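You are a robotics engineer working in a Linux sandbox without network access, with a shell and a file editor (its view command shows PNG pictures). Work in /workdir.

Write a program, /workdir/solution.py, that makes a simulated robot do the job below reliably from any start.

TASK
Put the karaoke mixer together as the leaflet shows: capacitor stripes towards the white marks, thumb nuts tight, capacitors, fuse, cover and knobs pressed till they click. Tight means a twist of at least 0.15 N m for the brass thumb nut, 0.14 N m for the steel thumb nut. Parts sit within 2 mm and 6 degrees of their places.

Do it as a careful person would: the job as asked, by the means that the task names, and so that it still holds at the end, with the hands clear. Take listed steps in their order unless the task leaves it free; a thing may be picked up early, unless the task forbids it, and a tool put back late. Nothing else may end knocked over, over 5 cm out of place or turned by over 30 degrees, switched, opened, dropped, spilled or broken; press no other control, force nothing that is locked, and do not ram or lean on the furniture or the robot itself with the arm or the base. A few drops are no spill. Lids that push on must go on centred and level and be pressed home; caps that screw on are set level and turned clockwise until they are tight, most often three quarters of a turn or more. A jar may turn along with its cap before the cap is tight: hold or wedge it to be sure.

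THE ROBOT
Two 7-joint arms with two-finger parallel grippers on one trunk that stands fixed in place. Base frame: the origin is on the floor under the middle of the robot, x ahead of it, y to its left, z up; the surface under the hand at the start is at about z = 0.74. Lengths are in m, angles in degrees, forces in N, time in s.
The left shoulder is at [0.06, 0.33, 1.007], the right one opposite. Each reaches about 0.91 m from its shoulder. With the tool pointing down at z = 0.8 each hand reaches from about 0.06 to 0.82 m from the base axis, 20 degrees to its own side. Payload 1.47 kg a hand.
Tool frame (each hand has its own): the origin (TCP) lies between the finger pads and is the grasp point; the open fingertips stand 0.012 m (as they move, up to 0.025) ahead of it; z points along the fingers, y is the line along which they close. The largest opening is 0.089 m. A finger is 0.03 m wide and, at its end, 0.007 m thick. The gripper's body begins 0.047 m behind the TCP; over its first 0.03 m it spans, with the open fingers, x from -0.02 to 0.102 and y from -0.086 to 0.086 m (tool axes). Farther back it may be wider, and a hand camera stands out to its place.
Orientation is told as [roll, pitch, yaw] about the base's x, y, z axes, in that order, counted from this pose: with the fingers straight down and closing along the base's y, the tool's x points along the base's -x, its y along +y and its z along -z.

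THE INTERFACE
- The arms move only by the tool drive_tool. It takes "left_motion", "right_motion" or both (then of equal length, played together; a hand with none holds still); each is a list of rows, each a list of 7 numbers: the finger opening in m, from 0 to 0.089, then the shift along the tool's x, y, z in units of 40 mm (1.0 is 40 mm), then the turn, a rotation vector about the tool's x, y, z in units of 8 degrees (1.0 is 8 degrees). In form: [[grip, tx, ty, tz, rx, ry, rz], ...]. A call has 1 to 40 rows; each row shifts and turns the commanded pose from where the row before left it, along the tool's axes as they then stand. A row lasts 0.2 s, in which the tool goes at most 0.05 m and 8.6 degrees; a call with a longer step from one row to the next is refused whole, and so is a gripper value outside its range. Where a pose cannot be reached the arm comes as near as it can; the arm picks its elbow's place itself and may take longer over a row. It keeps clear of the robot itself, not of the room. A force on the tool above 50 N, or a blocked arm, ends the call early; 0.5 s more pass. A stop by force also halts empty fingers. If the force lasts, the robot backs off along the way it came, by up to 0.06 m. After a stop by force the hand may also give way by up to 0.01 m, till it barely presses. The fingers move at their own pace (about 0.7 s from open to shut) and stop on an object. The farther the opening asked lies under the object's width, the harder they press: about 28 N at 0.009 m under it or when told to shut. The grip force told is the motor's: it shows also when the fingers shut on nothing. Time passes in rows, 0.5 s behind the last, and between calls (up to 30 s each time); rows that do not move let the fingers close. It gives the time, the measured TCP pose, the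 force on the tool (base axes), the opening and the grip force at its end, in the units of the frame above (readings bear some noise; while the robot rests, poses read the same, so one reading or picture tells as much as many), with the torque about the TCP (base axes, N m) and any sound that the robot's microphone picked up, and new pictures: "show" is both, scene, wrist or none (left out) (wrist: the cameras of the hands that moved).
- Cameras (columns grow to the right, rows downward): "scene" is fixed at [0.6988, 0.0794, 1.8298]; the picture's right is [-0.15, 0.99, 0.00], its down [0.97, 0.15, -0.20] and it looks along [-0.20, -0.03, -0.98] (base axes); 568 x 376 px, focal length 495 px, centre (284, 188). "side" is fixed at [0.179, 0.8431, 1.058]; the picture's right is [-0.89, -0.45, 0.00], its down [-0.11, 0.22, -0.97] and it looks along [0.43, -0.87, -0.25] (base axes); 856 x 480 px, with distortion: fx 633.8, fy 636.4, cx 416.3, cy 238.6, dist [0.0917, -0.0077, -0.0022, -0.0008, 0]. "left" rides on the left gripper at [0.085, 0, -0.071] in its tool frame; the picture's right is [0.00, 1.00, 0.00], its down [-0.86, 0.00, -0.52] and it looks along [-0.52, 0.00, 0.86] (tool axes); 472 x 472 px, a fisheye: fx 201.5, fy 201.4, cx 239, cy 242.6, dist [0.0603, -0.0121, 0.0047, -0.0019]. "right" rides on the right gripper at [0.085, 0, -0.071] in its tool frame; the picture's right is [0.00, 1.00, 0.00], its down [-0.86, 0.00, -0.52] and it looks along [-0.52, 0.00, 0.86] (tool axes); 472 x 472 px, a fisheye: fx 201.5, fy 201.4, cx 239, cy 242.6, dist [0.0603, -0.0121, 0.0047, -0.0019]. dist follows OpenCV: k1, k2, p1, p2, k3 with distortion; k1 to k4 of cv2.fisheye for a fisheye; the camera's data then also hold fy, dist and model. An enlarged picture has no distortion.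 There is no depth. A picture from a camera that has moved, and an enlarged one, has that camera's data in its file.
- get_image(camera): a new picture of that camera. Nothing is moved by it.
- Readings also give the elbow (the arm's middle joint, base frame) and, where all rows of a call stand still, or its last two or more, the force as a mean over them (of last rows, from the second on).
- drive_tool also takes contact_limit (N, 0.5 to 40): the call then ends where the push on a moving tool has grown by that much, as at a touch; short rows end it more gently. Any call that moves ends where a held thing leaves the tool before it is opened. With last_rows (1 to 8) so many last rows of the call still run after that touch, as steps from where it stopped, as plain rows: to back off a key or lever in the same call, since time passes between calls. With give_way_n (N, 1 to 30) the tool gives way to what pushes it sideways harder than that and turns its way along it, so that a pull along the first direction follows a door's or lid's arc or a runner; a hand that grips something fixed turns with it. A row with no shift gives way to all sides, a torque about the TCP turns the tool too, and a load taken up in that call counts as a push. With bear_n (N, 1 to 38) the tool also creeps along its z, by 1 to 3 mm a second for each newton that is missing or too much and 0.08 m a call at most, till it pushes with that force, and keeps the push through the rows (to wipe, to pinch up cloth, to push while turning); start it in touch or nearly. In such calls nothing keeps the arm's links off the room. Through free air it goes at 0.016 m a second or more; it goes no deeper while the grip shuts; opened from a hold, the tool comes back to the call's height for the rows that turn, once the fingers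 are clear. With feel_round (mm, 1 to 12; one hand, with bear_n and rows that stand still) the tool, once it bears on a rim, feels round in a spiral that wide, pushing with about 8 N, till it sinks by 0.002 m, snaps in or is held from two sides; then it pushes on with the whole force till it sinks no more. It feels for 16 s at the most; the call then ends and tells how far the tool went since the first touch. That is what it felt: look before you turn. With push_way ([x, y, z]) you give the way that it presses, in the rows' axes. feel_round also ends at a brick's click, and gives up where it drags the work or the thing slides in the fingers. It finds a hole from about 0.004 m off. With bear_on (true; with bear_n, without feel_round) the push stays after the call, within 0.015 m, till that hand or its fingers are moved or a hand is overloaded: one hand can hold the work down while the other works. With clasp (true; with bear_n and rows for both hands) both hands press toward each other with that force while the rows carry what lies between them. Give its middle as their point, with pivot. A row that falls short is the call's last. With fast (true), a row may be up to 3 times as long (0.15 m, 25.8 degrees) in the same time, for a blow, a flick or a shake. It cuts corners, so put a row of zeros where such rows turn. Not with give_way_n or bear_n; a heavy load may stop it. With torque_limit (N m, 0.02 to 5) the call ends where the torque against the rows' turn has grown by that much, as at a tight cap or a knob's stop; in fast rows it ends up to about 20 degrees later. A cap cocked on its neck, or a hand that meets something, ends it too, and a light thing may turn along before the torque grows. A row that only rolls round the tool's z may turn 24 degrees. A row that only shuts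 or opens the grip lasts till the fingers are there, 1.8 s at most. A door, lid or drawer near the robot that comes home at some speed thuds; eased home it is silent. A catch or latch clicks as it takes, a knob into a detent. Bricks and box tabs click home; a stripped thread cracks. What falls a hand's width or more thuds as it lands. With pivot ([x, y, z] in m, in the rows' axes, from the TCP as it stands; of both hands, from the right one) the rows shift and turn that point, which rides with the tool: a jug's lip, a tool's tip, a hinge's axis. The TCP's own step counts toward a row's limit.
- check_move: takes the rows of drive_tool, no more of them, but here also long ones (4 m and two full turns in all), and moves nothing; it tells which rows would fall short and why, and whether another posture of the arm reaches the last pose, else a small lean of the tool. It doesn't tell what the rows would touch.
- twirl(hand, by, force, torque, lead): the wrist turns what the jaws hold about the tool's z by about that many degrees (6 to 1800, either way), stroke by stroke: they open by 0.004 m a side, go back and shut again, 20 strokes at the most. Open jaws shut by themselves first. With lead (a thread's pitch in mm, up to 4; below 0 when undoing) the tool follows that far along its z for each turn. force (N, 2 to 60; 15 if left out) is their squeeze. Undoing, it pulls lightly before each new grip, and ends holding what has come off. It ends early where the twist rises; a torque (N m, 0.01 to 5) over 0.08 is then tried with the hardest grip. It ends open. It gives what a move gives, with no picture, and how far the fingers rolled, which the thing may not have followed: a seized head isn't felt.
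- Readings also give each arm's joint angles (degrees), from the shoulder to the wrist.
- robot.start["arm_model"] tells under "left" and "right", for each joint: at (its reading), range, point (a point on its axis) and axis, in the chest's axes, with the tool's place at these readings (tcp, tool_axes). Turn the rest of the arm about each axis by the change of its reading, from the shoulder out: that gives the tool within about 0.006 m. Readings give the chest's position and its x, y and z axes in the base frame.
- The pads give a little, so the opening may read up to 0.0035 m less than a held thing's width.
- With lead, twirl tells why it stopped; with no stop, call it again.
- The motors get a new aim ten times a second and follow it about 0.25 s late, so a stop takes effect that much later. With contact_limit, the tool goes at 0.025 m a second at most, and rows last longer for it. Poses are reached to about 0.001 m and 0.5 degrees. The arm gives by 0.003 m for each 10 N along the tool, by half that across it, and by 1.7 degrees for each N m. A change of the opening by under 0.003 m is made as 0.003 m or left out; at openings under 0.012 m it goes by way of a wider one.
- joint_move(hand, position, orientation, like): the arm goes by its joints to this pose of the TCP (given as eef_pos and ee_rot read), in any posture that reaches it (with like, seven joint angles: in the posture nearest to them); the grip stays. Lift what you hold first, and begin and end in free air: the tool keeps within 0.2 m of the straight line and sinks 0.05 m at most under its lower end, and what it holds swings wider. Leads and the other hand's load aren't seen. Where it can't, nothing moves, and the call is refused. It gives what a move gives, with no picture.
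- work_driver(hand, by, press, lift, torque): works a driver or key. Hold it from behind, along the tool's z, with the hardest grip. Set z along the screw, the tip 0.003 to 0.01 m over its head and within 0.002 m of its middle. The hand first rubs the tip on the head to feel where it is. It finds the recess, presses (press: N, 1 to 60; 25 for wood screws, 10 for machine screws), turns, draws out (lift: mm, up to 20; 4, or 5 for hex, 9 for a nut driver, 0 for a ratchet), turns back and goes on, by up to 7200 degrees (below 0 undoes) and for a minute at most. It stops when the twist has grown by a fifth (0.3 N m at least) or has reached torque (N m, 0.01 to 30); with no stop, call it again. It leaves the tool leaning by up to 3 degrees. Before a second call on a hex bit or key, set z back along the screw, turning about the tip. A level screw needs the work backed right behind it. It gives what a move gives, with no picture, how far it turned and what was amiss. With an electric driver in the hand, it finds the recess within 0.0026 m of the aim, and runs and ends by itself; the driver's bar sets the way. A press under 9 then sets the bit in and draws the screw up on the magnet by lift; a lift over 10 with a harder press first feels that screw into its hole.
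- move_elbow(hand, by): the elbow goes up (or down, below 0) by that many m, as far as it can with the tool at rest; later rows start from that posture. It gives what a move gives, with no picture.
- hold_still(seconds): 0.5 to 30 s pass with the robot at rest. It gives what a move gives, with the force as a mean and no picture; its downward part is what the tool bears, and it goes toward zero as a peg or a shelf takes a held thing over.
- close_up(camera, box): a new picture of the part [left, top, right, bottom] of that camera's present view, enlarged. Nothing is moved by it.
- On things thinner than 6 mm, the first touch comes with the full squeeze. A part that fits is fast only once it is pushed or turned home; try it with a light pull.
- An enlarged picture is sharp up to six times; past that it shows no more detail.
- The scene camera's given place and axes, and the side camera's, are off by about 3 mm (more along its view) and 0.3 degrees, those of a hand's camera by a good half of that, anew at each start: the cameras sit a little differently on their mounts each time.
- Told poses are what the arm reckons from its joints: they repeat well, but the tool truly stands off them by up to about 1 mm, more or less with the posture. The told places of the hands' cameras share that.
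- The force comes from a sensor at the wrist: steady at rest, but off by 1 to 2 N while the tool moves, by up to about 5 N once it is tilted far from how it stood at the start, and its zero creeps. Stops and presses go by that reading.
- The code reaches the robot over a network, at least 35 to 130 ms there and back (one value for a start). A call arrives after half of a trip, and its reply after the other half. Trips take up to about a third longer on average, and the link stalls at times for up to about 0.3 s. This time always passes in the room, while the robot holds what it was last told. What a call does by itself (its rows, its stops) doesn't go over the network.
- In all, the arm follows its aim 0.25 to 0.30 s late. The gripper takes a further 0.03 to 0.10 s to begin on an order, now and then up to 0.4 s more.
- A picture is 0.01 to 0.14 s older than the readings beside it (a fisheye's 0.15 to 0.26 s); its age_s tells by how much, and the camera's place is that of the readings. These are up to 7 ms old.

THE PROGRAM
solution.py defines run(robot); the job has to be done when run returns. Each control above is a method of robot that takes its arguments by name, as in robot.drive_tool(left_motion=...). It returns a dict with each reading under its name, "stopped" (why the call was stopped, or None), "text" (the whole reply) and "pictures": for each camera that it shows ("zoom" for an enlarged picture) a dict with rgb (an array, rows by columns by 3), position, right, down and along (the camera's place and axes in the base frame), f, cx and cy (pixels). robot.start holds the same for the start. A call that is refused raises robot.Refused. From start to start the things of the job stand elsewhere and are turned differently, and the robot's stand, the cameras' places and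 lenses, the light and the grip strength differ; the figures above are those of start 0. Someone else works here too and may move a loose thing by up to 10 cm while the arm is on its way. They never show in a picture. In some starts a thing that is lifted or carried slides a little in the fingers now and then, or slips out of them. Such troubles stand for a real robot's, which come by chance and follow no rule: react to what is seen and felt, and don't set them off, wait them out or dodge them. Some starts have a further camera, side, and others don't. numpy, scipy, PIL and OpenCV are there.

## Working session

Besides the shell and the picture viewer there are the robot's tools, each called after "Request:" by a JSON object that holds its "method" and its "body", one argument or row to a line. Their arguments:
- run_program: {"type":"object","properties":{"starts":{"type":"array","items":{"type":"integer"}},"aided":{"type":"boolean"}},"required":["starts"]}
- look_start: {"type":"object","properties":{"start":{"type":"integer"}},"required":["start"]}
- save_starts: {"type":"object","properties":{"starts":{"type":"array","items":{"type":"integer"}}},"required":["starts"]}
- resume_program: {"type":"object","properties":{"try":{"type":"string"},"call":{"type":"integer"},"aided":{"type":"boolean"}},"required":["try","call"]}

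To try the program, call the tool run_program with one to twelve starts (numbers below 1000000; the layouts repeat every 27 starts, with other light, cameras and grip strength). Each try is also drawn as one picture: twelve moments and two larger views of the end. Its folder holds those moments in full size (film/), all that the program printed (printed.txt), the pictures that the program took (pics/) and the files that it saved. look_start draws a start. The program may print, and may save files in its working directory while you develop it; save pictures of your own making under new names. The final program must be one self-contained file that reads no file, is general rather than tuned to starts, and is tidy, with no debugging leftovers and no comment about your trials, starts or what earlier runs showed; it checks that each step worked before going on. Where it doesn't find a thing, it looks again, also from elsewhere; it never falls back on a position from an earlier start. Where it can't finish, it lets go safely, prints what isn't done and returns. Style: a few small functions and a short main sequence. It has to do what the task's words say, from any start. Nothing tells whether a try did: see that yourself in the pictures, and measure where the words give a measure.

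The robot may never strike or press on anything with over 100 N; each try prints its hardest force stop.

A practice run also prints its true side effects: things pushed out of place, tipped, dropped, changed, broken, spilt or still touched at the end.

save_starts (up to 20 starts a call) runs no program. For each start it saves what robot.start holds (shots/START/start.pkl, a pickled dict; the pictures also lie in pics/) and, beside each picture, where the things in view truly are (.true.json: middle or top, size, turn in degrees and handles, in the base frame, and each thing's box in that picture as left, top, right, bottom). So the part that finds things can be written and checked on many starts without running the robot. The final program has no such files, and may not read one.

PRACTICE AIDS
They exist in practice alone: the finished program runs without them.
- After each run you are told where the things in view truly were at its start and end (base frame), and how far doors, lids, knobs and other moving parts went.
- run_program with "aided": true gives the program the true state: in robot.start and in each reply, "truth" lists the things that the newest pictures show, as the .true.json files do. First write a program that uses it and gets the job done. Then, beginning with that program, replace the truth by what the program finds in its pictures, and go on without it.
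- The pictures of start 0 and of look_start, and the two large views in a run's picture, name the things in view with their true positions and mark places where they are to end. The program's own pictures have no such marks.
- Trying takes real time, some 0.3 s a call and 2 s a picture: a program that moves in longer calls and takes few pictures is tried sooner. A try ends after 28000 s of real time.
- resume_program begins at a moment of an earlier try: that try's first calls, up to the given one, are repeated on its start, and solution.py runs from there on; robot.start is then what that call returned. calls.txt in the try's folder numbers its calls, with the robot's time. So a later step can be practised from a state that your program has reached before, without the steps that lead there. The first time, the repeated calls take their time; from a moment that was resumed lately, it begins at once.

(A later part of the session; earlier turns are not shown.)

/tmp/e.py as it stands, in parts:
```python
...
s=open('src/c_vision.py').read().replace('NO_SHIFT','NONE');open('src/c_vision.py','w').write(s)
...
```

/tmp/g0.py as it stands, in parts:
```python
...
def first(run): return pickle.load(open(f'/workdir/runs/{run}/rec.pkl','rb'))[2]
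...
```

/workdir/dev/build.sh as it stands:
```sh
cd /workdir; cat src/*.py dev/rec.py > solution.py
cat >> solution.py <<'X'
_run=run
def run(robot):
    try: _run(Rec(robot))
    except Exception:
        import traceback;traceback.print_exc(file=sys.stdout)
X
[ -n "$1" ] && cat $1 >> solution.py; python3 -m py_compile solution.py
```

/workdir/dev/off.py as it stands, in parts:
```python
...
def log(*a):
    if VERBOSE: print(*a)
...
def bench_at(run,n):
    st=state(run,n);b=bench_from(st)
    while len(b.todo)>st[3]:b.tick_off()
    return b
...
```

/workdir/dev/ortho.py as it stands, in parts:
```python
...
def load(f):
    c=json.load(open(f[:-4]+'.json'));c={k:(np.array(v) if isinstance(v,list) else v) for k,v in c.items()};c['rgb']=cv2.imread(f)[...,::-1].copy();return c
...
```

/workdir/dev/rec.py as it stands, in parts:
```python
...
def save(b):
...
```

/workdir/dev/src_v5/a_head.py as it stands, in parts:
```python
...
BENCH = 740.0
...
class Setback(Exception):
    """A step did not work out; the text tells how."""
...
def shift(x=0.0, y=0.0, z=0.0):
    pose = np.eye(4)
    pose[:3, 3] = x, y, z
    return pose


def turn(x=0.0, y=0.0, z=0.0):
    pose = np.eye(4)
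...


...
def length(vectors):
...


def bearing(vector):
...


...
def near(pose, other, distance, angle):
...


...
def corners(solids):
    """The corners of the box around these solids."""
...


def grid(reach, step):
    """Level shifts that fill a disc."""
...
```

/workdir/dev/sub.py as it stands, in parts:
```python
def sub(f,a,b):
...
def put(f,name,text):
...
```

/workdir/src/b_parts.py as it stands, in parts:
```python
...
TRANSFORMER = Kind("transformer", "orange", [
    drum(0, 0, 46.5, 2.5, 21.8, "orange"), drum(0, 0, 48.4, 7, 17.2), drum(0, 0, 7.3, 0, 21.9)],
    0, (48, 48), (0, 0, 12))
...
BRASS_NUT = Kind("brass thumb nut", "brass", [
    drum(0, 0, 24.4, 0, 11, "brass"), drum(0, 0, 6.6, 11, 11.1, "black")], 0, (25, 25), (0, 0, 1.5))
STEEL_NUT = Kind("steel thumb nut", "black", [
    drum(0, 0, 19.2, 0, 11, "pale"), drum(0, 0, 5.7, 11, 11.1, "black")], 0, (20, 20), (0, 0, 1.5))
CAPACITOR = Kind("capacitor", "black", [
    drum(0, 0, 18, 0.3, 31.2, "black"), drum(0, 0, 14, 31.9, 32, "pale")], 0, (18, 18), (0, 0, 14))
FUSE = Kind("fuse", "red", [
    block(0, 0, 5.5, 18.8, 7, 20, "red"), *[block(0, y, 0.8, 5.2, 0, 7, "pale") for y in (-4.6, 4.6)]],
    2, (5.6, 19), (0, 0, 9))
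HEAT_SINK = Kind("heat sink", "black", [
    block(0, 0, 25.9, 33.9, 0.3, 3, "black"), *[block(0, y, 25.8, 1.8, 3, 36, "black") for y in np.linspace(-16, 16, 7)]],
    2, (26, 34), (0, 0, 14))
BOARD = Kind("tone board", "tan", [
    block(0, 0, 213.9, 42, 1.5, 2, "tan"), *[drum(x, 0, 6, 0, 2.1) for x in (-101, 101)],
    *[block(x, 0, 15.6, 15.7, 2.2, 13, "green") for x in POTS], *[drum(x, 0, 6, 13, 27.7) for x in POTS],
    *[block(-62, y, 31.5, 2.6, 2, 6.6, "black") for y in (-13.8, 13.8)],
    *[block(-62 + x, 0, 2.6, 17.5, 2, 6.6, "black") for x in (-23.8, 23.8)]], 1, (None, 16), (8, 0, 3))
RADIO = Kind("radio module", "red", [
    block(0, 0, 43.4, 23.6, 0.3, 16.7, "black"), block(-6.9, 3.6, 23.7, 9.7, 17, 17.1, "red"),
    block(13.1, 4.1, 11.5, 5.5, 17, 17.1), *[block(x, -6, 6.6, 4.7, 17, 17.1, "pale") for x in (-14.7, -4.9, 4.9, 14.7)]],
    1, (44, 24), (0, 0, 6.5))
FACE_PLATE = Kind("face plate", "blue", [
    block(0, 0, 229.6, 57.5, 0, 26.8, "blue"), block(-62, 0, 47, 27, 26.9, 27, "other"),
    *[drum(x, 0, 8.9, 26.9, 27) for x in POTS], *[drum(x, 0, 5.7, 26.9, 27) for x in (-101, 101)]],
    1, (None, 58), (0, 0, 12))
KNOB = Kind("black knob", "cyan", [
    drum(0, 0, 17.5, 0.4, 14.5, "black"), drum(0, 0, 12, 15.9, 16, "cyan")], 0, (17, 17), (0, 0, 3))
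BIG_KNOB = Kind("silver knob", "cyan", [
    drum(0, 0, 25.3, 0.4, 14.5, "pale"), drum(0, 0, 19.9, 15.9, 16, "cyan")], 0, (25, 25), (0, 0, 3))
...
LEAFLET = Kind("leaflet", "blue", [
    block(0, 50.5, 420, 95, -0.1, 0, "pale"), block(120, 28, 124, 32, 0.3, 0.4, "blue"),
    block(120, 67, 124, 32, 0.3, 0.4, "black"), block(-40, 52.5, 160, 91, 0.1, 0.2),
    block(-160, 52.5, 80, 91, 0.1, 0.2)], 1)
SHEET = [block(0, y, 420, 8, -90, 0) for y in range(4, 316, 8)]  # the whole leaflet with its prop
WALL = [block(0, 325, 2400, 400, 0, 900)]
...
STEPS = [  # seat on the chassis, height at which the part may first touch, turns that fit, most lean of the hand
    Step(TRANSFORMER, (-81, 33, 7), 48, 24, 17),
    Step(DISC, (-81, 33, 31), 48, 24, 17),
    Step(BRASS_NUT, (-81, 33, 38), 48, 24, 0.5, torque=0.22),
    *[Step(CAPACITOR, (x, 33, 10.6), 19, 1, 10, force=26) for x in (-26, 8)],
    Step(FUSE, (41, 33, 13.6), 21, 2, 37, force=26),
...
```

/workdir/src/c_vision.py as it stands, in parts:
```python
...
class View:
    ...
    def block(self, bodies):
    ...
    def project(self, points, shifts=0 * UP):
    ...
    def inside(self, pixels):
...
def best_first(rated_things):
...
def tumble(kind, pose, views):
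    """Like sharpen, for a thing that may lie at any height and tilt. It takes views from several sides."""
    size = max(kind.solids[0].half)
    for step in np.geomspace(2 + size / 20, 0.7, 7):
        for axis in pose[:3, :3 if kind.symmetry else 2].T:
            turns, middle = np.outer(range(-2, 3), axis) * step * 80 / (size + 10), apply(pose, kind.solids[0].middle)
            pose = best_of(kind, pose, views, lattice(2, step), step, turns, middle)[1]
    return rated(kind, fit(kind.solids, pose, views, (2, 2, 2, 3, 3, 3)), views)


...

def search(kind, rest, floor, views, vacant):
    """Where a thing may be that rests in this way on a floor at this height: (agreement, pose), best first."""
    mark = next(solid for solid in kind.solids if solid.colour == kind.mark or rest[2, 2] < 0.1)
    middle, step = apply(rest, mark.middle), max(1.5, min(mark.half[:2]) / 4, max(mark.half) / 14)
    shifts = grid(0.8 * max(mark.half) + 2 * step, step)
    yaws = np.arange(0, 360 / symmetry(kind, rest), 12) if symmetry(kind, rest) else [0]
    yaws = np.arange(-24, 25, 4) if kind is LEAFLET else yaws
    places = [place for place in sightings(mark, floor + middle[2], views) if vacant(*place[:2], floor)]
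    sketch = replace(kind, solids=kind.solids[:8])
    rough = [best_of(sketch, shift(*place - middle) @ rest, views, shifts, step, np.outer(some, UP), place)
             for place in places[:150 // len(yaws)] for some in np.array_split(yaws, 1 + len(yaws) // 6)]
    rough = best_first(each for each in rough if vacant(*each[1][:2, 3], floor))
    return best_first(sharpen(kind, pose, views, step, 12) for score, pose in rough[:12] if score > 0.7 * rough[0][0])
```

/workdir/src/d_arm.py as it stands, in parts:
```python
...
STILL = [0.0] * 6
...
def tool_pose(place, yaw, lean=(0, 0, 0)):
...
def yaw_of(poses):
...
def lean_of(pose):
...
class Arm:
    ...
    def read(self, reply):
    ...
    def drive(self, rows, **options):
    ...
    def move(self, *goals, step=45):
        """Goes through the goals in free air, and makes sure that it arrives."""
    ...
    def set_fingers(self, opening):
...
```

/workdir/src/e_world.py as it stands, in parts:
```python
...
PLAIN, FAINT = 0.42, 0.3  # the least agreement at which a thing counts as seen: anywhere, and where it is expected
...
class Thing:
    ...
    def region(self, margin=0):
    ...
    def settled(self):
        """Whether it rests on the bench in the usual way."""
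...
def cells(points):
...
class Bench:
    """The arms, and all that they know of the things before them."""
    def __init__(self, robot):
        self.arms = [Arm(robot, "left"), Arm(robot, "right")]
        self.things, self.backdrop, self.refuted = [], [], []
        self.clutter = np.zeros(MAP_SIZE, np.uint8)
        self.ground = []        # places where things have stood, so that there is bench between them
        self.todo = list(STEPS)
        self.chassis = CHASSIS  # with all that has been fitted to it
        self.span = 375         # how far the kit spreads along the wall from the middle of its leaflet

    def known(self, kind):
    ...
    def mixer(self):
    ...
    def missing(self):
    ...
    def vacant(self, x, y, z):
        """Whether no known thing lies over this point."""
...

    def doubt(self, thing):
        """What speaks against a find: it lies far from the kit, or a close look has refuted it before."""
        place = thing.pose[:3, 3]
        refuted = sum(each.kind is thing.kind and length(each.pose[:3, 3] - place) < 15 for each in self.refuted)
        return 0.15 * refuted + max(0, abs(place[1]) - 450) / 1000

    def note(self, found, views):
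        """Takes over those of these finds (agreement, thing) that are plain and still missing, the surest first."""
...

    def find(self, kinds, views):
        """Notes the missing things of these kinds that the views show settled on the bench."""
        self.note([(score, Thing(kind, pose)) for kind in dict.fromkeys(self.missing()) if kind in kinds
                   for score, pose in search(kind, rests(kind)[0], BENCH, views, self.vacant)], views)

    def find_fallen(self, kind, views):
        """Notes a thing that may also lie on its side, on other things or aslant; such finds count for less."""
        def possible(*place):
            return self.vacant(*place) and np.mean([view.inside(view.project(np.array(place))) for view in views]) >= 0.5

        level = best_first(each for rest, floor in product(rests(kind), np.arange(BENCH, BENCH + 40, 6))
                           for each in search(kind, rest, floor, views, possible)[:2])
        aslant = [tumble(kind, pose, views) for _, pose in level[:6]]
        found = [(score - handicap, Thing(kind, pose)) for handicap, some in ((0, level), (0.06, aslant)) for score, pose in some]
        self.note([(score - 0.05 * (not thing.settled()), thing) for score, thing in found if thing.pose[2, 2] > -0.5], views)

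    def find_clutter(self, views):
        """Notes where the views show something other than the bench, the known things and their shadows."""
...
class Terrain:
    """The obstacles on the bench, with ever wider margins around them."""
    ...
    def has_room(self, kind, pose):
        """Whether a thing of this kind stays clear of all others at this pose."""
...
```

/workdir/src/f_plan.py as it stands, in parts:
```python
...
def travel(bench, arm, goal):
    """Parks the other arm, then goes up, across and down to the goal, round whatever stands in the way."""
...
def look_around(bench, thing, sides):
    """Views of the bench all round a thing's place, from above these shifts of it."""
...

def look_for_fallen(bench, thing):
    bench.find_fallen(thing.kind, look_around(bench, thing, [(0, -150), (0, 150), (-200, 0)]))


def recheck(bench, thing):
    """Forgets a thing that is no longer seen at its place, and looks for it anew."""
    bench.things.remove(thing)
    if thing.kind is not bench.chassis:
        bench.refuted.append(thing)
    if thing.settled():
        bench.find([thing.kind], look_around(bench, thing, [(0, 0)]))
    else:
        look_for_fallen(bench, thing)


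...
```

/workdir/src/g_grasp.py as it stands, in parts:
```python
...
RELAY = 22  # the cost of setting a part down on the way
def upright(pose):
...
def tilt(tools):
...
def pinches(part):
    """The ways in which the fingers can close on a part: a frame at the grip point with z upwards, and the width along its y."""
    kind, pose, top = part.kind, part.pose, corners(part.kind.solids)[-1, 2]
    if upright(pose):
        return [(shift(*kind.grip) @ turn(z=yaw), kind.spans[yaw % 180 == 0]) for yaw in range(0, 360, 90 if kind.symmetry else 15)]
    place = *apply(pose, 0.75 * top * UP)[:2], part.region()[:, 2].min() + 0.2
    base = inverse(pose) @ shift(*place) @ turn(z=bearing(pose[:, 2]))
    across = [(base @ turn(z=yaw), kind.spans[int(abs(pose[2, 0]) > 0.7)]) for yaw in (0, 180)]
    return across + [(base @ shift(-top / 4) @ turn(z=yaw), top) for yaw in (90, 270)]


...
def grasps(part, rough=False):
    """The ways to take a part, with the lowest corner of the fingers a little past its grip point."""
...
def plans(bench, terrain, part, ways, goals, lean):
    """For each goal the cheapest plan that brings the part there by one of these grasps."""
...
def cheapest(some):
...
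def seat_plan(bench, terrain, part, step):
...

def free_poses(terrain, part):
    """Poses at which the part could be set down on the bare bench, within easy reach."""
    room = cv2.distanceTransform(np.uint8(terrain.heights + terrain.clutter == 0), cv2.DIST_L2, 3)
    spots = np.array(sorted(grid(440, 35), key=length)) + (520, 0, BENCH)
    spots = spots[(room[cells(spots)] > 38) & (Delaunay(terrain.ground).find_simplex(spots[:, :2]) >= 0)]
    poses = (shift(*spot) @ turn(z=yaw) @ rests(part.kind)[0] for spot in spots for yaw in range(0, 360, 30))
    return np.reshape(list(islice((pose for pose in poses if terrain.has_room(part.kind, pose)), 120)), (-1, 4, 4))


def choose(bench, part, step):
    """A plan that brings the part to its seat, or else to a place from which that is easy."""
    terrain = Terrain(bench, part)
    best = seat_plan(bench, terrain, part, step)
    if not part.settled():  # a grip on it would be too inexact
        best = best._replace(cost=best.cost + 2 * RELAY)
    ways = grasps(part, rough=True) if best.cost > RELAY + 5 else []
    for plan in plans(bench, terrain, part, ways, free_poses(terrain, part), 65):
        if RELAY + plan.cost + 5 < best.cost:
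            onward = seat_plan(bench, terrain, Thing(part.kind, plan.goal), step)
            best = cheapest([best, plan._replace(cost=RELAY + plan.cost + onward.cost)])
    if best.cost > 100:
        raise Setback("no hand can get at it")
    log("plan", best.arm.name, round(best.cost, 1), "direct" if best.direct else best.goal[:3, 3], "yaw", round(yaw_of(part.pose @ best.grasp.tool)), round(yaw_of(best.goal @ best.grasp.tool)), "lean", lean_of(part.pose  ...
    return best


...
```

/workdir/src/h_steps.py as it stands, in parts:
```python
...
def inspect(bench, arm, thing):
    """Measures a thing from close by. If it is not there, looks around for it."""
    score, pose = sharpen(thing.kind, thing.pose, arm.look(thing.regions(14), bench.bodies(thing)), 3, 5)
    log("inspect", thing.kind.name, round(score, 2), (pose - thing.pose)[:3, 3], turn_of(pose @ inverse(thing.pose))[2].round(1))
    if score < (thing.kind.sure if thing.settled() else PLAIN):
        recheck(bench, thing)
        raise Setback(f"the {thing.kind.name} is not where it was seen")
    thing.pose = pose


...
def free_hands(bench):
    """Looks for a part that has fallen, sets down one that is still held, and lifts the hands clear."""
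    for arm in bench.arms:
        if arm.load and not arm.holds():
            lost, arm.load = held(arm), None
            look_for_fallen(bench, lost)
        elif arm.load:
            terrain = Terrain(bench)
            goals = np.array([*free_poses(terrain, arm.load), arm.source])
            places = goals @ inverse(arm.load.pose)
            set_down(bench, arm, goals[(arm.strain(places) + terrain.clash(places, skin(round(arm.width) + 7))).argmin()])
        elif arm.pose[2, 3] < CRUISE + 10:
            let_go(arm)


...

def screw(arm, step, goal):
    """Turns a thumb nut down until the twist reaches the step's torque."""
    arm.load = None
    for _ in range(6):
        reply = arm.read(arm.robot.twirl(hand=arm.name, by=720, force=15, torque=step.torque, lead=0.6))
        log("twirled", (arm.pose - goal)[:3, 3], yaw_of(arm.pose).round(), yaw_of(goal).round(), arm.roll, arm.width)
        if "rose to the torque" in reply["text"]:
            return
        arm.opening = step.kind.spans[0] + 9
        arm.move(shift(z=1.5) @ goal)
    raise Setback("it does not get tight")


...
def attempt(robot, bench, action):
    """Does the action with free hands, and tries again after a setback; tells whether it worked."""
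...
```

View /workdir/pics/m.png

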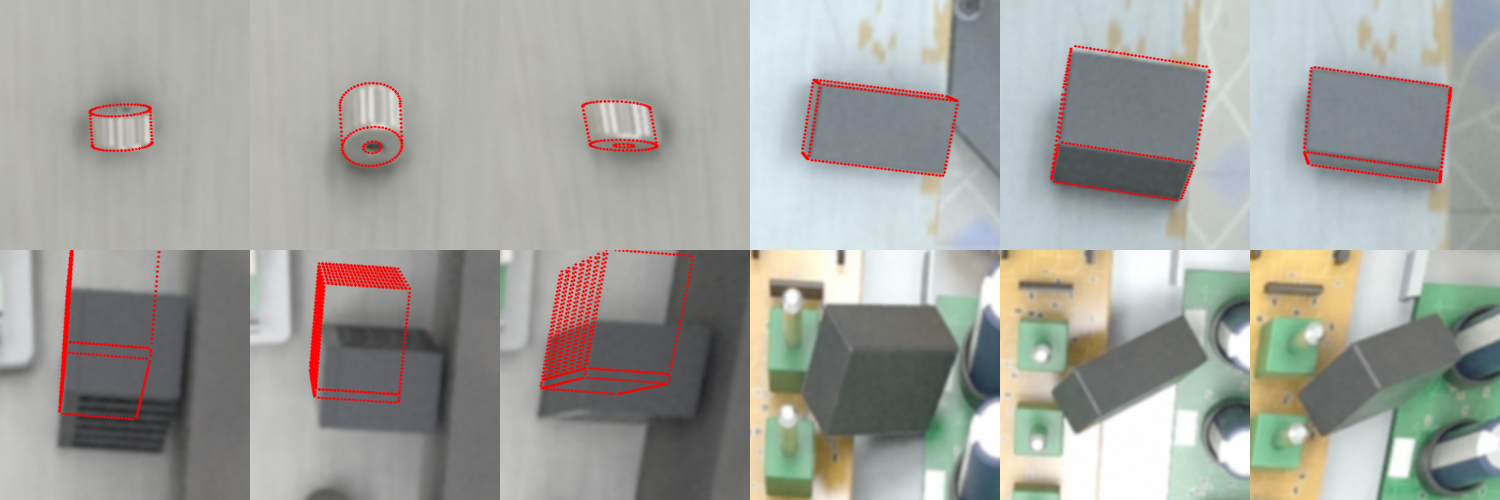

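```bash
cd /workdir && cat > /tmp/e5.py <<'E'
exec(open('/workdir/dev/sub.py').read())
sub('c_','''def search(kind, rest, floor, views, vacant):
    """Where a thing may be that rests in this way on a floor at this height: (agreement, pose), best first."""
    mark = next(solid for solid in kind.solids if solid.colour == kind.mark or rest[2, 2] < 0.1)
''','''def landmark(kind, rest):
    """The solid to look out for: the marked one if that faces up, else the body, or the shadow of a pale body."""
    if rest[2, 2] > 0.1:
        return next(solid for solid in kind.solids if solid.colour == kind.mark)
    body = kind.solids[0]
    return body._replace(middle=corners(kind.solids).mean(0), colour="black" if body.colour == "pale" else body.colour)


def search(kind, rest, floor, views, vacant):
    """Where a thing may be that rests in this way on a floor at this height: (agreement, pose), best first."""
    mark = landmark(kind, rest)
''')
sub('c_','''    """Like sharpen, for a thing that may lie at any height and tilt. It takes views from several sides."""
''','''    """Like sharpen, for a thing that may lie higher, lower or aslant. It takes views from several sides."""
''')
put('e_','rests','''def overturned(kind):
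    return shift(z=corners(kind.solids)[-1, 2]) @ turn(x=180)


def rests(kind):
    """The ways in which a thing of this kind may be seen to rest on the bench, the usual one first."""
    if kind is LEAFLET:
        return [turn(z=-90) @ turn(x=75)]
    x, y, _ = corners(kind.solids)[-1]
    sides = [shift(z=x) @ turn(y=90), shift(z=y) @ turn(x=90)][:0 if x > 50 else 2 if kind.symmetry else 1]
    return sides if kind is FUSE else [np.eye(4), *sides] + [overturned(kind)] * (kind in (KNOB, BIG_KNOB, RADIO))
''')
put('e_','note','''    def credible(self, found):
        """Those of these finds (agreement, thing) that are plain and still missing, the surest first."""
        for score, thing in best_first((score - self.doubt(thing), thing) for score, thing in found):
            x, y, z = thing.region().mean(0)
            if score > PLAIN and thing.kind in self.missing() and self.vacant(x, y, BENCH if thing.settled() else z):
                log("found", thing.kind.name, round(score, 2), thing.pose[:3, 3], round(bearing(thing.pose[:, 1]) - 90), thing.settled() or thing.pose[:3, 2] * 57)
                yield thing
''')
put('e_','find','''    def find(self, kinds, views):
        """Notes the missing things of these kinds that the views show settled on the bench."""
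        found = [(score, Thing(kind, pose)) for kind in dict.fromkeys(self.missing()) if kind in kinds
                 for score, pose in search(kind, rests(kind)[0], BENCH, views, self.vacant)]
        for thing in self.credible(found):
            self.things.append(thing)
            self.ground += list(thing.region()[:, :2])
            bodies = [thing.body()]
            if thing.kind is LEAFLET:
                bodies = self.backdrop = [(SHEET, thing.pose), (WALL, thing.pose @ turn(x=-75))]
            for view in views:
                view.block(bodies)
''')
put('e_','find_fallen','''    def find_fallen(self, kind, views):
        """Notes a thing that may also lie on its side, on other things or aslant, if half of the views show it."""
        def possible(*place):
            return self.vacant(*place) and np.mean([view.inside(view.project(np.array(place))) for view in views]) >= 0.5

        found = best_first(each for rest, floor in product(rests(kind), np.arange(BENCH, BENCH + 50, 6))
                           for each in search(kind, rest, floor, views, possible)[:2])
        for _, level in found[:6]:
            score, aslant = tumble(kind, level, views)
            found += [(score - 0.06, aslant)] * near(aslant, level, 50, 50)
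        self.things += islice(self.credible((score, Thing(kind, pose)) for score, pose in found), 1)
''')
sub('e_','''            found += [(score - 0.06, aslant)] * near(aslant, level, 50, 50)
''','''            if near(aslant, level, 50, 50):
                found.append((score - 0.06, aslant))  # a freer fit always agrees a little better
''')
put('e_','doubt','''    def doubt(self, thing):
        """What speaks against a find: a close look has refuted it before, it lies oddly, or far from the kit."""
        place = thing.pose[:3, 3]
        refuted = sum(each.kind is thing.kind and length(each.pose[:3, 3] - place) < 15
                      and each.pose[2, :3] @ thing.pose[2, :3] > 0.7 for each in self.refuted)
        return 0.15 * refuted + 0.05 * (not thing.settled()) + max(0, abs(place[1]) - 450) / 1000
''')
sub('e_','''        self.todo = list(STEPS)
''','''        self.fallen = set()     # the kinds of which one has left the fingers
        self.todo = list(STEPS)
''')
sub('f_','''def look_for_fallen(bench, thing):
''','''def look_for_fallen(bench, thing):
    bench.fallen.add(thing.kind)
''')
sub('f_','''    if thing.settled():
        bench.find([thing.kind], look_around(bench, thing, [(0, 0)]))
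    else:
        look_for_fallen(bench, thing)
''','''    if thing.kind in bench.fallen:
        look_for_fallen(bench, thing)
    else:
        bench.find([thing.kind], look_around(bench, thing, [(0, 0)]))
''')
sub('g_','''    if upright(pose):
        return [(shift(*kind.grip) @ turn(z=yaw), kind.spans''','''    if abs(pose[2, 2]) > 0.7:
        base = shift(*kind.grip) if upright(pose) else overturned(kind) @ shift(z=2)
        return [(base @ turn(z=yaw), kind.spans''')
put('g_','free_poses','''def free_poses(terrain, kind, rest):
    """Poses at which a part could be set down on the bare bench to rest in this way, within easy reach."""
    room = cv2.distanceTransform(np.uint8(terrain.heights + terrain.clutter == 0), cv2.DIST_L2, 3)
    spots = np.array(sorted(grid(440, 35), key=length)) + (520, 0, BENCH)
    spots = spots[(room[cells(spots)] > 38) & (Delaunay(terrain.ground).find_simplex(spots[:, :2]) >= 0)]
    poses = (shift(*spot) @ turn(z=yaw) @ rest for spot in spots for yaw in range(0, 360, 30))
    return np.reshape(list(islice((pose for pose in poses if terrain.has_room(kind, pose)), 120)), (-1, 4, 4))


def relay_plan(bench, terrain, part, step, best):
    """The cheaper of this plan and one that brings the part to a place from which its seat is easy to reach."""
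    ways = grasps(part, rough=True) if best.cost > RELAY + 5 else []
    for plan in plans(bench, terrain, part, ways, free_poses(terrain, part.kind, rests(part.kind)[0]), 65):
        if RELAY + plan.cost + 5 < best.cost:
            onward = seat_plan(bench, terrain, Thing(part.kind, plan.goal), step)
            best = cheapest([best, plan._replace(cost=RELAY + plan.cost + onward.cost)])
    return best


def rescue_plans(bench, terrain, part):
    """Plans that bring a fallen part to the bare bench, cheapest those that right it. The fingers may touch down first."""
    ways, usual = list(grasps(part, rough=True)), rests(part.kind)[0]
    for rest in rests(part.kind):
        for plan in plans(bench, terrain, part, ways, shift(z=4) @ free_poses(terrain, part.kind, rest), 65):
            yield plan._replace(cost=plan.cost + 30 * (1 - rest[2, :3] @ usual[2, :3]), goal=shift(z=-4) @ plan.goal)
''')
put('g_','choose','''def choose(bench, part, step):
    """A plan that brings the part to its seat, or a stage nearer. The first grip on a fallen part is inexact."""
    terrain = Terrain(bench, part)
    best = seat_plan(bench, terrain, part, step)
    if part.settled():
        best = relay_plan(bench, terrain, part, step, best)
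    else:
        best = cheapest([best._replace(cost=best.cost + RELAY), *rescue_plans(bench, terrain, part)])
    if best.cost > 100:
        raise Setback("no hand can get at it")
    log("plan", best.arm.name, round(best.cost, 1), "direct" if best.direct else (best.goal[:3, 3], round(best.goal[2, 2])), "yaw", round(yaw_of(part.pose @ best.grasp.tool)), round(yaw_of(best.goal @ best.grasp.tool)), "lean", lean_of(part.pose @ best.grasp.approach)[:2], best.grasp.opening)
    return best
''')
sub('h_','free_poses(terrain, arm.load)','free_poses(terrain, arm.load.kind, rests(arm.load.kind)[0])')
sub('h_','if score < (thing.kind.sure if thing.settled() else PLAIN):','if score < (thing.kind.sure if thing.settled() else PLAIN + 0.03):')
put('h_','screw','''def screw(bench, arm, step, goal):
    """Turns a thumb nut down until the twist reaches the step's torque. One that only spins is upside down."""
    nut, arm.load = Thing(step.kind, goal @ arm.load.pose @ overturned(step.kind)), None
    for _ in range(6):
        reply = arm.read(arm.robot.twirl(hand=arm.name, by=720, force=15, torque=step.torque, lead=0.6))
        log("twirled", (arm.pose - goal)[:3, 3], yaw_of(arm.pose).round(), yaw_of(goal).round(), arm.roll, arm.width)
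        if "rose to the torque" in reply["text"]:
            return
        arm.opening = step.kind.spans[0] + 9
        arm.move(shift(z=1.5) @ goal)
    bench.things.append(nut)
    raise Setback("it does not get tight")
''')
sub('h_','screw(arm, step, goal)\n    let','screw(bench, arm, step, goal)\n    let')
E
python3 /tmp/e5.py; grep -c "does not get tight" runs/02*/log.txt | grep -v ":0"; for f in runs/02[2-5]*/log.txt; do awk '/=====/{if(n)print n;n=0} /twirled/{n++}' $f; done | sort | uniq -c
cat > /tmp/d9.py <<'E'
exec(open('/workdir/dev/off.py').read())
for run,n in(('027_start108',50),('027_start111',160)):
  for kind in(KNOB,BIG_KNOB,RADIO,STEEL_NUT,BRASS_NUT,CAPACITOR,HEAT_SINK,FUSE,TRANSFORMER):
    b=bench_at(run,n);step=[s for s in STEPS if s.kind is kind][0];b.things=[t for t in b.things if t.settled()];P=free_poses(Terrain(b),kind,np.eye(4))[40]
    for pose in [P@r for r in rests(kind)[1:]]+[b.mixer.pose@shift(*step.seat)@overturned(kind)]*bool(step.torque):
        o=[]
        for _ in range(5):
            try:p=choose(b,Thing(kind,pose),step)
            except Setback:o+=['NONE'];break
            o+=[f'{pose[2,2]:.0f}>{p.goal[2,2]:.0f}:{p.cost:.0f}']
            if p.direct:break
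            pose=p.goal
        print(kind.name,*o,end=' | ')
  print()
E
python3 /tmp/d9.py
```

```text
runs/021_start144/log.txt:1
runs/027_start111/log.txt:1
      1 3
     58 4
black knob 0>1:7 1>1:1 | black knob -1>-1:61 -1>-1:61 -1>-1:61 -1>-1:61 -1>-1:61 | silver knob 0>1:7 1>1:1 | silver knob -1>0:43 0>0:32 0>0:31 0>0:31 0>0:31 | radio module 0>1:7 1>1:2 | radio module 0>0:31 0>1:10 1>1:2 | radio module -1>0:43 0>1:31 1>1:2 | steel thumb nut 0>1:7 1>1:1 | steel thumb nut -1>0:37 0>1:18 1>1:2 | brass thumb nut 0>1:7 1>1:1 | brass thumb nut -1>0:37 0>1:18 1>1:1 | capacitor 0>1:7 1>1:1 | heat sink 0>1:8 1>1:1 | heat sink 0>1:14 1>1:2 | fuse 0>0:31 0>0:31 0>0:31 0>0:31 0>0:31 | transformer 0>1:9 1>1:1 | 
black knob 0>1:9 1>1:1 | black knob -1>-1:61 -1>0:37 0>1:12 1>1:1 | silver knob 0>1:9 1>1:1 | silver knob -1>-1:61 -1>0:37 0>1:13 1>1:1 | radio module 0>1:9 1>1:2 | radio module 0>0:31 0>1:9 1>1:2 | radio module -1>0:45 0>0:31 0>0:31 0>0:31 0>0:31 | steel thumb nut 0>0:31 0>0:31 0>0:31 0>0:31 0>0:31 | steel thumb nut -1>0:37 0>1:16 1>1:2 | brass thumb nut 0>0:31 0>0:31 0>0:31 0>0:31 0>0:31 | brass thumb nut -1>0:37 0>1:16 1>1:1 | capacitor 0>1:10 1>1:2 | heat sink 0>1:10 1>1:1 | heat sink 0>1:18 1>1:1 | fuse 0>0:31 0>0:31 0>0:31 0>0:31 0>0:31 | transformer 0>1:9 1>1:8 | 
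```

```bash
cd /workdir && cat > /tmp/e6.py <<'E'
exec(open('/workdir/dev/sub.py').read())
put('e_','rests','''def rests(kind, count=4):
    """How a thing of this kind may rest on the bench, the usual way first: on its foot, on so many sides, on its top."""
    if kind is LEAFLET:
        return [turn(z=-90) @ turn(x=75)]
    half = corners(kind.solids)[-1]
    sides = [shift(z=half[k % 2]) @ turn(y=90) @ turn(z=90 * k) for k in range(count) if half[0] < 50]
    return sides if kind is FUSE else [np.eye(4), *sides] + [overturned(kind)] * (kind in (KNOB, BIG_KNOB, RADIO))
''')
sub('e_','''        found = best_first(each for rest, floor in product(rests(kind), np.arange(BENCH, BENCH + 50, 6))
                           for each in search(kind, rest, floor, views, possible)[:2])
''','''        ways = product(rests(kind, 4 // (kind.symmetry or 4)), np.arange(BENCH, BENCH + 50, 6))
        found = best_first(each for rest, floor in ways for each in search(kind, rest, floor, views, possible)[:2])
''')
put('g_','rescue_plans','''def rescue_plans(bench, terrain, part):
    """Plans that bring a fallen part to the bare bench, where the fingers may touch down first.

    Cheapest are those that right it, then those that lay it crosswise, as a hand can right it from there."""
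    ways, usual = list(grasps(part, rough=True)), rests(part.kind)[0]
    for rest in rests(part.kind):
        for plan in plans(bench, terrain, part, ways, shift(z=4) @ free_poses(terrain, part.kind, rest), 65):
            onward = 38 * (1 - rest[2, :3] @ usual[2, :3]) + 10 * abs(plan.goal[0, 2])
            yield plan._replace(cost=plan.cost + onward, goal=shift(z=-4) @ plan.goal)
''')
sub('g_','best.cost + RELAY), *','best.cost + 15), *')
E
python3 /tmp/e6.py; time python3 /tmp/d9.py
```

```text
black knob 0>1:7 1>1:1 | black knob 0>1:7 1>1:1 | black knob 0>1:7 1>1:1 | black knob 0>1:7 1>1:1 | black knob -1>0:45 0>1:11 1>1:1 | silver knob 0>1:7 1>1:1 | silver knob 0>1:7 1>1:1 | silver knob 0>1:7 1>1:1 | silver knob 0>1:7 1>1:1 | silver knob -1>0:45 0>1:11 1>1:1 | radio module 0>1:7 1>1:2 | radio module 0>1:8 1>1:2 | radio module 0>1:7 1>1:1 | radio module 0>1:8 1>1:2 | radio module -1>0:45 0>1:11 1>1:1 | steel thumb nut 0>1:7 1>1:1 | steel thumb nut 0>1:7 1>1:1 | steel thumb nut 0>1:7 1>1:1 | steel thumb nut 0>1:7 1>1:1 | steel thumb nut -1>0:45 0>1:14 1>1:1 | brass thumb nut 0>1:7 1>1:1 | brass thumb nut 0>1:7 1>1:1 | brass thumb nut 0>1:7 1>1:1 | brass thumb nut 0>1:7 1>1:1 | brass thumb nut -1>0:45 0>1:14 1>1:1 | capacitor 0>1:7 1>1:1 | capacitor 0>1:7 1>1:1 | capacitor 0>1:7 1>1:1 | capacitor 0>1:7 1>1:1 | heat sink 0>1:8 1>1:1 | heat sink 0>1:8 1>1:1 | heat sink 0>1:8 1>1:1 | heat sink 0>1:8 1>1:1 | fuse 0>1:32 | fuse 0>1:25 | fuse 0>1:32 | transformer 0>1:9 1>1:1 | transformer 0>1:9 1>1:1 | transformer 0>1:9 1>1:1 | transformer 0>1:9 1>1:1 | 
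black knob 0>1:9 1>1:1 | black knob 0>1:9 1>1:1 | black knob 0>1:9 1>1:1 | black knob 0>1:9 1>1:1 | black knob -1>0:61 0>1:10 1>1:1 | silver knob 0>1:9 1>1:1 | silver knob 0>1:9 1>1:1 | silver knob 0>1:9 1>1:1 | silver knob 0>1:9 1>1:1 | silver knob -1>0:47 0>1:9 1>1:1 | radio module 0>1:9 1>1:2 | radio module 0>1:9 1>1:2 | radio module 0>1:9 1>1:1 | radio module 0>1:9 1>1:2 | radio module -1>0:47 0>1:10 1>1:1 | steel thumb nut 0>0:39 0>1:11 1>1:2 | steel thumb nut 0>0:39 0>1:11 1>1:2 | steel thumb nut 0>0:39 0>1:11 1>1:2 | steel thumb nut 0>0:39 0>1:11 1>1:2 | steel thumb nut -1>0:45 0>1:16 1>1:2 | brass thumb nut 0>0:39 0>1:12 1>1:1 | brass thumb nut 0>0:39 0>1:12 1>1:1 | brass thumb nut 0>0:39 0>1:12 1>1:1 | brass thumb nut 0>0:39 0>1:12 1>1:1 | brass thumb nut -1>0:45 0>1:27 1>1:1 | capacitor 0>1:10 1>1:2 | capacitor 0>1:10 1>1:1 | capacitor 0>1:10 1>1:2 | capacitor 0>1:10 1>1:1 | heat sink 0>1:10 1>1:1 | heat sink 0>1:10 1>1:1 | heat sink 0>1:10 1>1:1 | heat sink 0>1:10 1>1:1 | fuse 0>0:39 0>0:39 0>1:32 | fuse 0>1:31 | fuse 0>0:39 0>0:39 0>1:32 | transformer 0>1:9 1>1:8 | transformer 0>1:9 1>1:8 | transformer 0>1:9 1>1:8 | transformer 0>1:9 1>1:8 | 
real	1m19.068s
user	2m8.028s
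sys	0m0.875s
```

```bash
cd /workdir && cat > dev/droptest2.py <<'E'
import os
_line_up=line_up;_S=int(os.getcwd()[-3:]);_rng=np.random.default_rng(_S);_done=set()
def line_up(bench,arm,step,seat):
    k=17-len(bench.todo)
    if k in(3,5,6,8,12,14) and k not in _done:
        _done.add(k);T=Terrain(bench);F=free_poses(T,TRANSFORMER,np.eye(4))[::12,:3,3];c=min(F,key=lambda p:length(p-(600,150*arm.side,740)));s=arm.side
        travel(bench,arm,tool_pose(c+(0,15*s,75),90*s,(-_rng.uniform(50,75)*s,0,0)))
        w=arm.opening;arm.opening=round(arm.width+12);L,arm.load=arm.load,None;arm.drive([STILL]);arm.set_fingers(w);arm.load=L
        log('FORCED',step.kind.name,save(bench));raise Setback('forced')
    return _line_up(bench,arm,step,seat)
def _run(robot):
    bench=Bench(robot);attempt(robot,bench,calibrate);attempt(robot,bench,prepare)
    K=(BRASS_NUT,STEEL_NUT)[_S%2];t=bench.known(K)[-1];t.pose=t.pose@overturned(K);bench.fallen.add(K)
    while len(bench.todo)>2:
        if not attempt(robot,bench,install):
            k=bench.todo.pop(0).kind;log('SKIP',k.name);bench.things=[t for t in bench.things if t.settled()]
            for t in bench.known(k)[sum(s.kind is k for s in bench.todo):]:bench.things.remove(t)
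            if k in(BOARD,FACE_PLATE,TRANSFORMER):break
    attempt(robot,bench,park);log('END',len(bench.todo))
E
sh dev/build.sh dev/droptest2.py; cat > dev/fall.sh <<'E'
for d in /workdir/runs/$1*; do echo "## ${d##*start}"; awk '/missing/{f=1} f' $d/log.txt | grep "FORCED\|SETBACK\|SKIP\|found\|Error\|END" | grep -v "SETBACK forced" | sed 's/ [0-9]*\] / /; s/^\[//; s/  */ /g; s/SETBACK/S/; s/\([0-9][0-9]\)\.[0-9]*/\1/g' | cut -c1-75 | uniq | head -60; done
E
```

```text
(no output)
```

Request:
{"method": "run_program", "body": {
  "starts": [109,112,115,120],
  "aided": true
}}

```text
start 109: the program ran to its end; ended at 2050 s after 806 calls; force stops 0; side effects: none; picture: runs/028_start109/film.png
truly, at the start (base frame, m): mixer chassis middle [0.645, -0.085, 0.764], turned -89.0 degrees; ring transformer middle [0.631, 0.084, 0.752], turned -97.0 degrees; clamp disc middle [0.675, 0.203, 0.743], turned -124.0 degrees; black heat sink middle [0.616, -0.246, 0.758], turned 77.0 degrees; brown tone board middle [0.537, 0.192, 0.754], turned -94.0 degrees; radio module middle [0.694, -0.362, 0.748], turned -135.0 degrees; blue face plate middle [0.76, 0.07, 0.753], turned -90.0 degrees; brass thumb nut middle [0.798, 0.278, 0.745], turned -169.0 degrees; blue capacitor middle [0.525, -0.064, 0.756], turned -140.0 degrees; blue capacitor middle [0.535, -0.182, 0.756], turned 47.0 degrees; red fuse middle [0.597, -0.307, 0.743], turned -4.0 degrees; steel thumb nut middle [0.721, 0.288, 0.745], turned 143.0 degrees; steel thumb nut middle [0.695, 0.098, 0.745], turned 162.0 degrees; black knob middle [0.629, -0.445, 0.748], turned 172.0 degrees; black knob middle [0.524, 0.031, 0.748], turned -27.0 degrees; black knob middle [0.704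, -0.269, 0.748], turned -100.0 degrees
truly, at the end (base frame, m): mixer chassis middle [0.645, -0.085, 0.764], turned -89.0 degrees; ring transformer middle [0.676, -0.004, 0.759], turned 8.0 degrees; clamp disc middle [0.677, -0.003, 0.774], turned -126.0 degrees; black heat sink middle [0.679, -0.166, 0.769], turned 90.0 degrees; brown tone board middle [0.611, -0.086, 0.771], turned -89.0 degrees; radio module middle [0.61, -0.024, 0.766], turned -89.0 degrees; blue face plate middle [0.612, -0.086, 0.76], turned -89.0 degrees; brass thumb nut middle [0.677, -0.004, 0.783], turned 169.0 degrees; blue capacitor middle [0.678, -0.092, 0.767], turned -90.0 degrees; blue capacitor middle [0.677, -0.058, 0.767], turned -89.0 degrees; red fuse middle [0.678, -0.125, 0.764], turned 91.0 degrees; steel thumb nut middle [0.61, 0.016, 0.779], turned -158.0 degrees; steel thumb nut middle [0.613, -0.186, 0.779], turned 160.0 degrees; black knob middle [0.629, -0.445, 0.748], turned 172.0 degrees; black knob middle [0.611, -0.066, 0.783], turned -113.0 degrees; black knob middle [0.611, -0.094, 0.783], turned -137.0 degrees

start 112: the program ran to its end; ended at 2131 s after 859 calls; force stops 0; side effects: none; picture: runs/028_start112/film.png
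truly, at the start (base frame, m): mixer chassis middle [0.628, -0.105, 0.764], turned -89.0 degrees; ring transformer middle [0.845, 0.203, 0.752], turned -92.0 degrees; clamp disc middle [0.699, 0.24, 0.743], turned 32.0 degrees; black heat sink middle [0.668, -0.493, 0.758], turned 88.0 degrees; brown tone board middle [0.585, 0.331, 0.754], turned 118.0 degrees; radio module middle [0.572, -0.286, 0.748], turned 101.0 degrees; blue face plate middle [0.76, 0.07, 0.753], turned -90.0 degrees; brass thumb nut middle [0.71, 0.357, 0.745], turned -103.0 degrees; blue capacitor middle [0.669, -0.299, 0.756], turned 115.0 degrees; blue capacitor middle [0.532, -0.227, 0.756], turned -29.0 degrees; red fuse middle [0.633, -0.405, 0.743], turned 98.0 degrees; steel thumb nut middle [0.672, 0.047, 0.745], turned 178.0 degrees; steel thumb nut middle [0.581, 0.068, 0.745], turned -27.0 degrees; black knob middle [0.62, -0.254, 0.748], turned -14.0 degrees; black knob middle [0.51, -0.023, 0.748], turned 44.0 degrees; black knob middle [0.616, -0.349, 0.748], turned 108.0 degrees
truly, at the end (base frame, m): mixer chassis middle [0.614, -0.101, 0.764], turned -92.0 degrees; ring transformer middle [0.65, -0.022, 0.759], turned 130.0 degrees; clamp disc middle [0.649, -0.022, 0.774], turned 3.0 degrees; black heat sink middle [0.645, -0.184, 0.769], turned 88.0 degrees; brown tone board middle [0.58, -0.101, 0.771], turned -92.0 degrees; radio module middle [0.583, -0.039, 0.766], turned -92.0 degrees; blue face plate middle [0.582, -0.101, 0.76], turned -92.0 degrees; brass thumb nut middle [0.65, -0.021, 0.783], turned 151.0 degrees; blue capacitor middle [0.648, -0.076, 0.767], turned -91.0 degrees; blue capacitor middle [0.647, -0.11, 0.767], turned -92.0 degrees; red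 fuse middle [0.646, -0.143, 0.764], turned 88.0 degrees; steel thumb nut middle [0.578, -0.201, 0.779], turned 93.0 degrees; steel thumb nut middle [0.585, 0.001, 0.779], turned -44.0 degrees; black knob middle [0.62, -0.254, 0.748], turned -14.0 degrees; black knob middle [0.581, -0.081, 0.783], turned 177.0 degrees; black knob middle [0.58, -0.109, 0.783], turned 87.0 degrees

start 115: the program ran to its end; ended at 2114 s after 915 calls; force stops 0; side effects: ma sink on the floor; picture: runs/028_start115/film.png
truly, at the start (base frame, m): mixer chassis middle [0.534, -0.123, 0.764], turned -84.0 degrees; ring transformer middle [0.533, 0.329, 0.752], turned 158.0 degrees; clamp disc middle [0.746, 0.284, 0.743], turned -176.0 degrees; black heat sink middle [0.544, -0.447, 0.758], turned -33.0 degrees; brown tone board middle [0.444, 0.155, 0.754], turned -91.0 degrees; radio module middle [0.57, -0.29, 0.748], turned 64.0 degrees; blue face plate middle [0.703, 0.167, 0.753], turned 9.0 degrees; brass thumb nut middle [0.418, -0.082, 0.745], turned 129.0 degrees; blue capacitor middle [0.478, -0.311, 0.756], turned -167.0 degrees; blue capacitor middle [0.686, -0.41, 0.756], turned -28.0 degrees; red fuse middle [0.431, -0.518, 0.743], turned 81.0 degrees; steel thumb nut middle [0.413, -0.026, 0.745], turned -162.0 degrees; steel thumb nut middle [0.51, 0.192, 0.745], turned -168.0 degrees; black knob middle [0.534, -0.39, 0.748], turned -117.0 degrees; black knob middle [0.46, -0.463, 0.748], turned -179.0 degrees; black knob middle [0.58, -0.376, 0.748], turned -149.0 degrees
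truly, at the end (base frame, m): mixer chassis middle [0.534, -0.123, 0.764], turned -84.0 degrees; ring transformer middle [0.558, -0.039, 0.759], turned -106.0 degrees; clamp disc middle [0.559, -0.039, 0.774], turned -170.0 degrees; black heat sink middle [0.252, -0.083, 0.013], turned -40.0 degrees; brown tone board middle [0.5, -0.126, 0.771], turned -84.0 degrees; radio module middle [0.521, 0.034, 0.762], turned -116.0 degrees; blue face plate middle [0.501, -0.126, 0.76], turned -84.0 degrees; brass thumb nut middle [0.558, -0.039, 0.783], turned 145.0 degrees; blue capacitor middle [0.567, -0.127, 0.767], turned -83.0 degrees; blue capacitor middle [0.564, -0.094, 0.767], turned -51.0 degrees; red fuse middle [0.571, -0.16, 0.764], turned 96.0 degrees; steel thumb nut middle [0.491, -0.026, 0.779], turned -147.0 degrees; steel thumb nut middle [0.511, -0.227, 0.779], turned 122.0 degrees; black knob middle [0.534, -0.39, 0.748], turned -117.0 degrees; black knob middle [0.498, -0.106, 0.783], turned -153.0 degrees; black knob middle [0.501, -0.134, 0.783], turned -105.0 degrees

start 120: the program ran to its end; ended at 2306 s after 900 calls; force stops 0; side effects: none; picture: runs/028_start120/film.png
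truly, at the start (base frame, m): mixer chassis middle [0.635, -0.103, 0.764], turned -96.0 degrees; ring transformer middle [0.637, 0.074, 0.752], turned 88.0 degrees; clamp disc middle [0.576, 0.203, 0.743], turned -46.0 degrees; black heat sink middle [0.738, -0.41, 0.758], turned 170.0 degrees; brown tone board middle [0.788, 0.312, 0.754], turned 92.0 degrees; radio module middle [0.519, -0.118, 0.748], turned 168.0 degrees; blue face plate middle [0.777, 0.064, 0.753], turned -90.0 degrees; brass thumb nut middle [0.63, 0.317, 0.745], turned -29.0 degrees; blue capacitor middle [0.535, -0.311, 0.756], turned 113.0 degrees; blue capacitor middle [0.661, -0.39, 0.756], turned -112.0 degrees; red fuse middle [0.734, -0.361, 0.743], turned -73.0 degrees; steel thumb nut middle [0.587, 0.147, 0.745], turned 83.0 degrees; steel thumb nut middle [0.534, 0.067, 0.745], turned -107.0 degrees; black knob middle [0.524, -0.219, 0.748], turned 120.0 degrees; black knob middle [0.59, -0.474, 0.748], turned 162.0 degrees; black knob middle [0.698, -0.296, 0.748], turned -114.0 degrees
truly, at the end (base frame, m): mixer chassis middle [0.635, -0.104, 0.764], turned -96.0 degrees; ring transformer middle [0.676, -0.026, 0.759], turned 68.0 degrees; clamp disc middle [0.676, -0.027, 0.774], turned -67.0 degrees; black heat sink middle [0.66, -0.188, 0.769], turned 84.0 degrees; brown tone board middle [0.601, -0.101, 0.771], turned -96.0 degrees; radio module middle [0.608, -0.039, 0.766], turned -96.0 degrees; blue face plate middle [0.602, -0.101, 0.76], turned -95.0 degrees; brass thumb nut middle [0.676, -0.026, 0.783], turned 150.0 degrees; blue capacitor middle [0.667, -0.115, 0.767], turned -96.0 degrees; blue capacitor middle [0.67, -0.081, 0.767], turned 65.0 degrees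; red fuse middle [0.664, -0.148, 0.764], turned 84.0 degrees; steel thumb nut middle [0.592, -0.201, 0.779], turned -31.0 degrees; steel thumb nut middle [0.612, 0.0, 0.779], turned -72.0 degrees; black knob middle [0.524, -0.219, 0.748], turned 120.0 degrees; black knob middle [0.603, -0.081, 0.783], turned 3.0 degrees; black knob middle [0.17, 0.035, 0.054], turned -80.0 degrees
```

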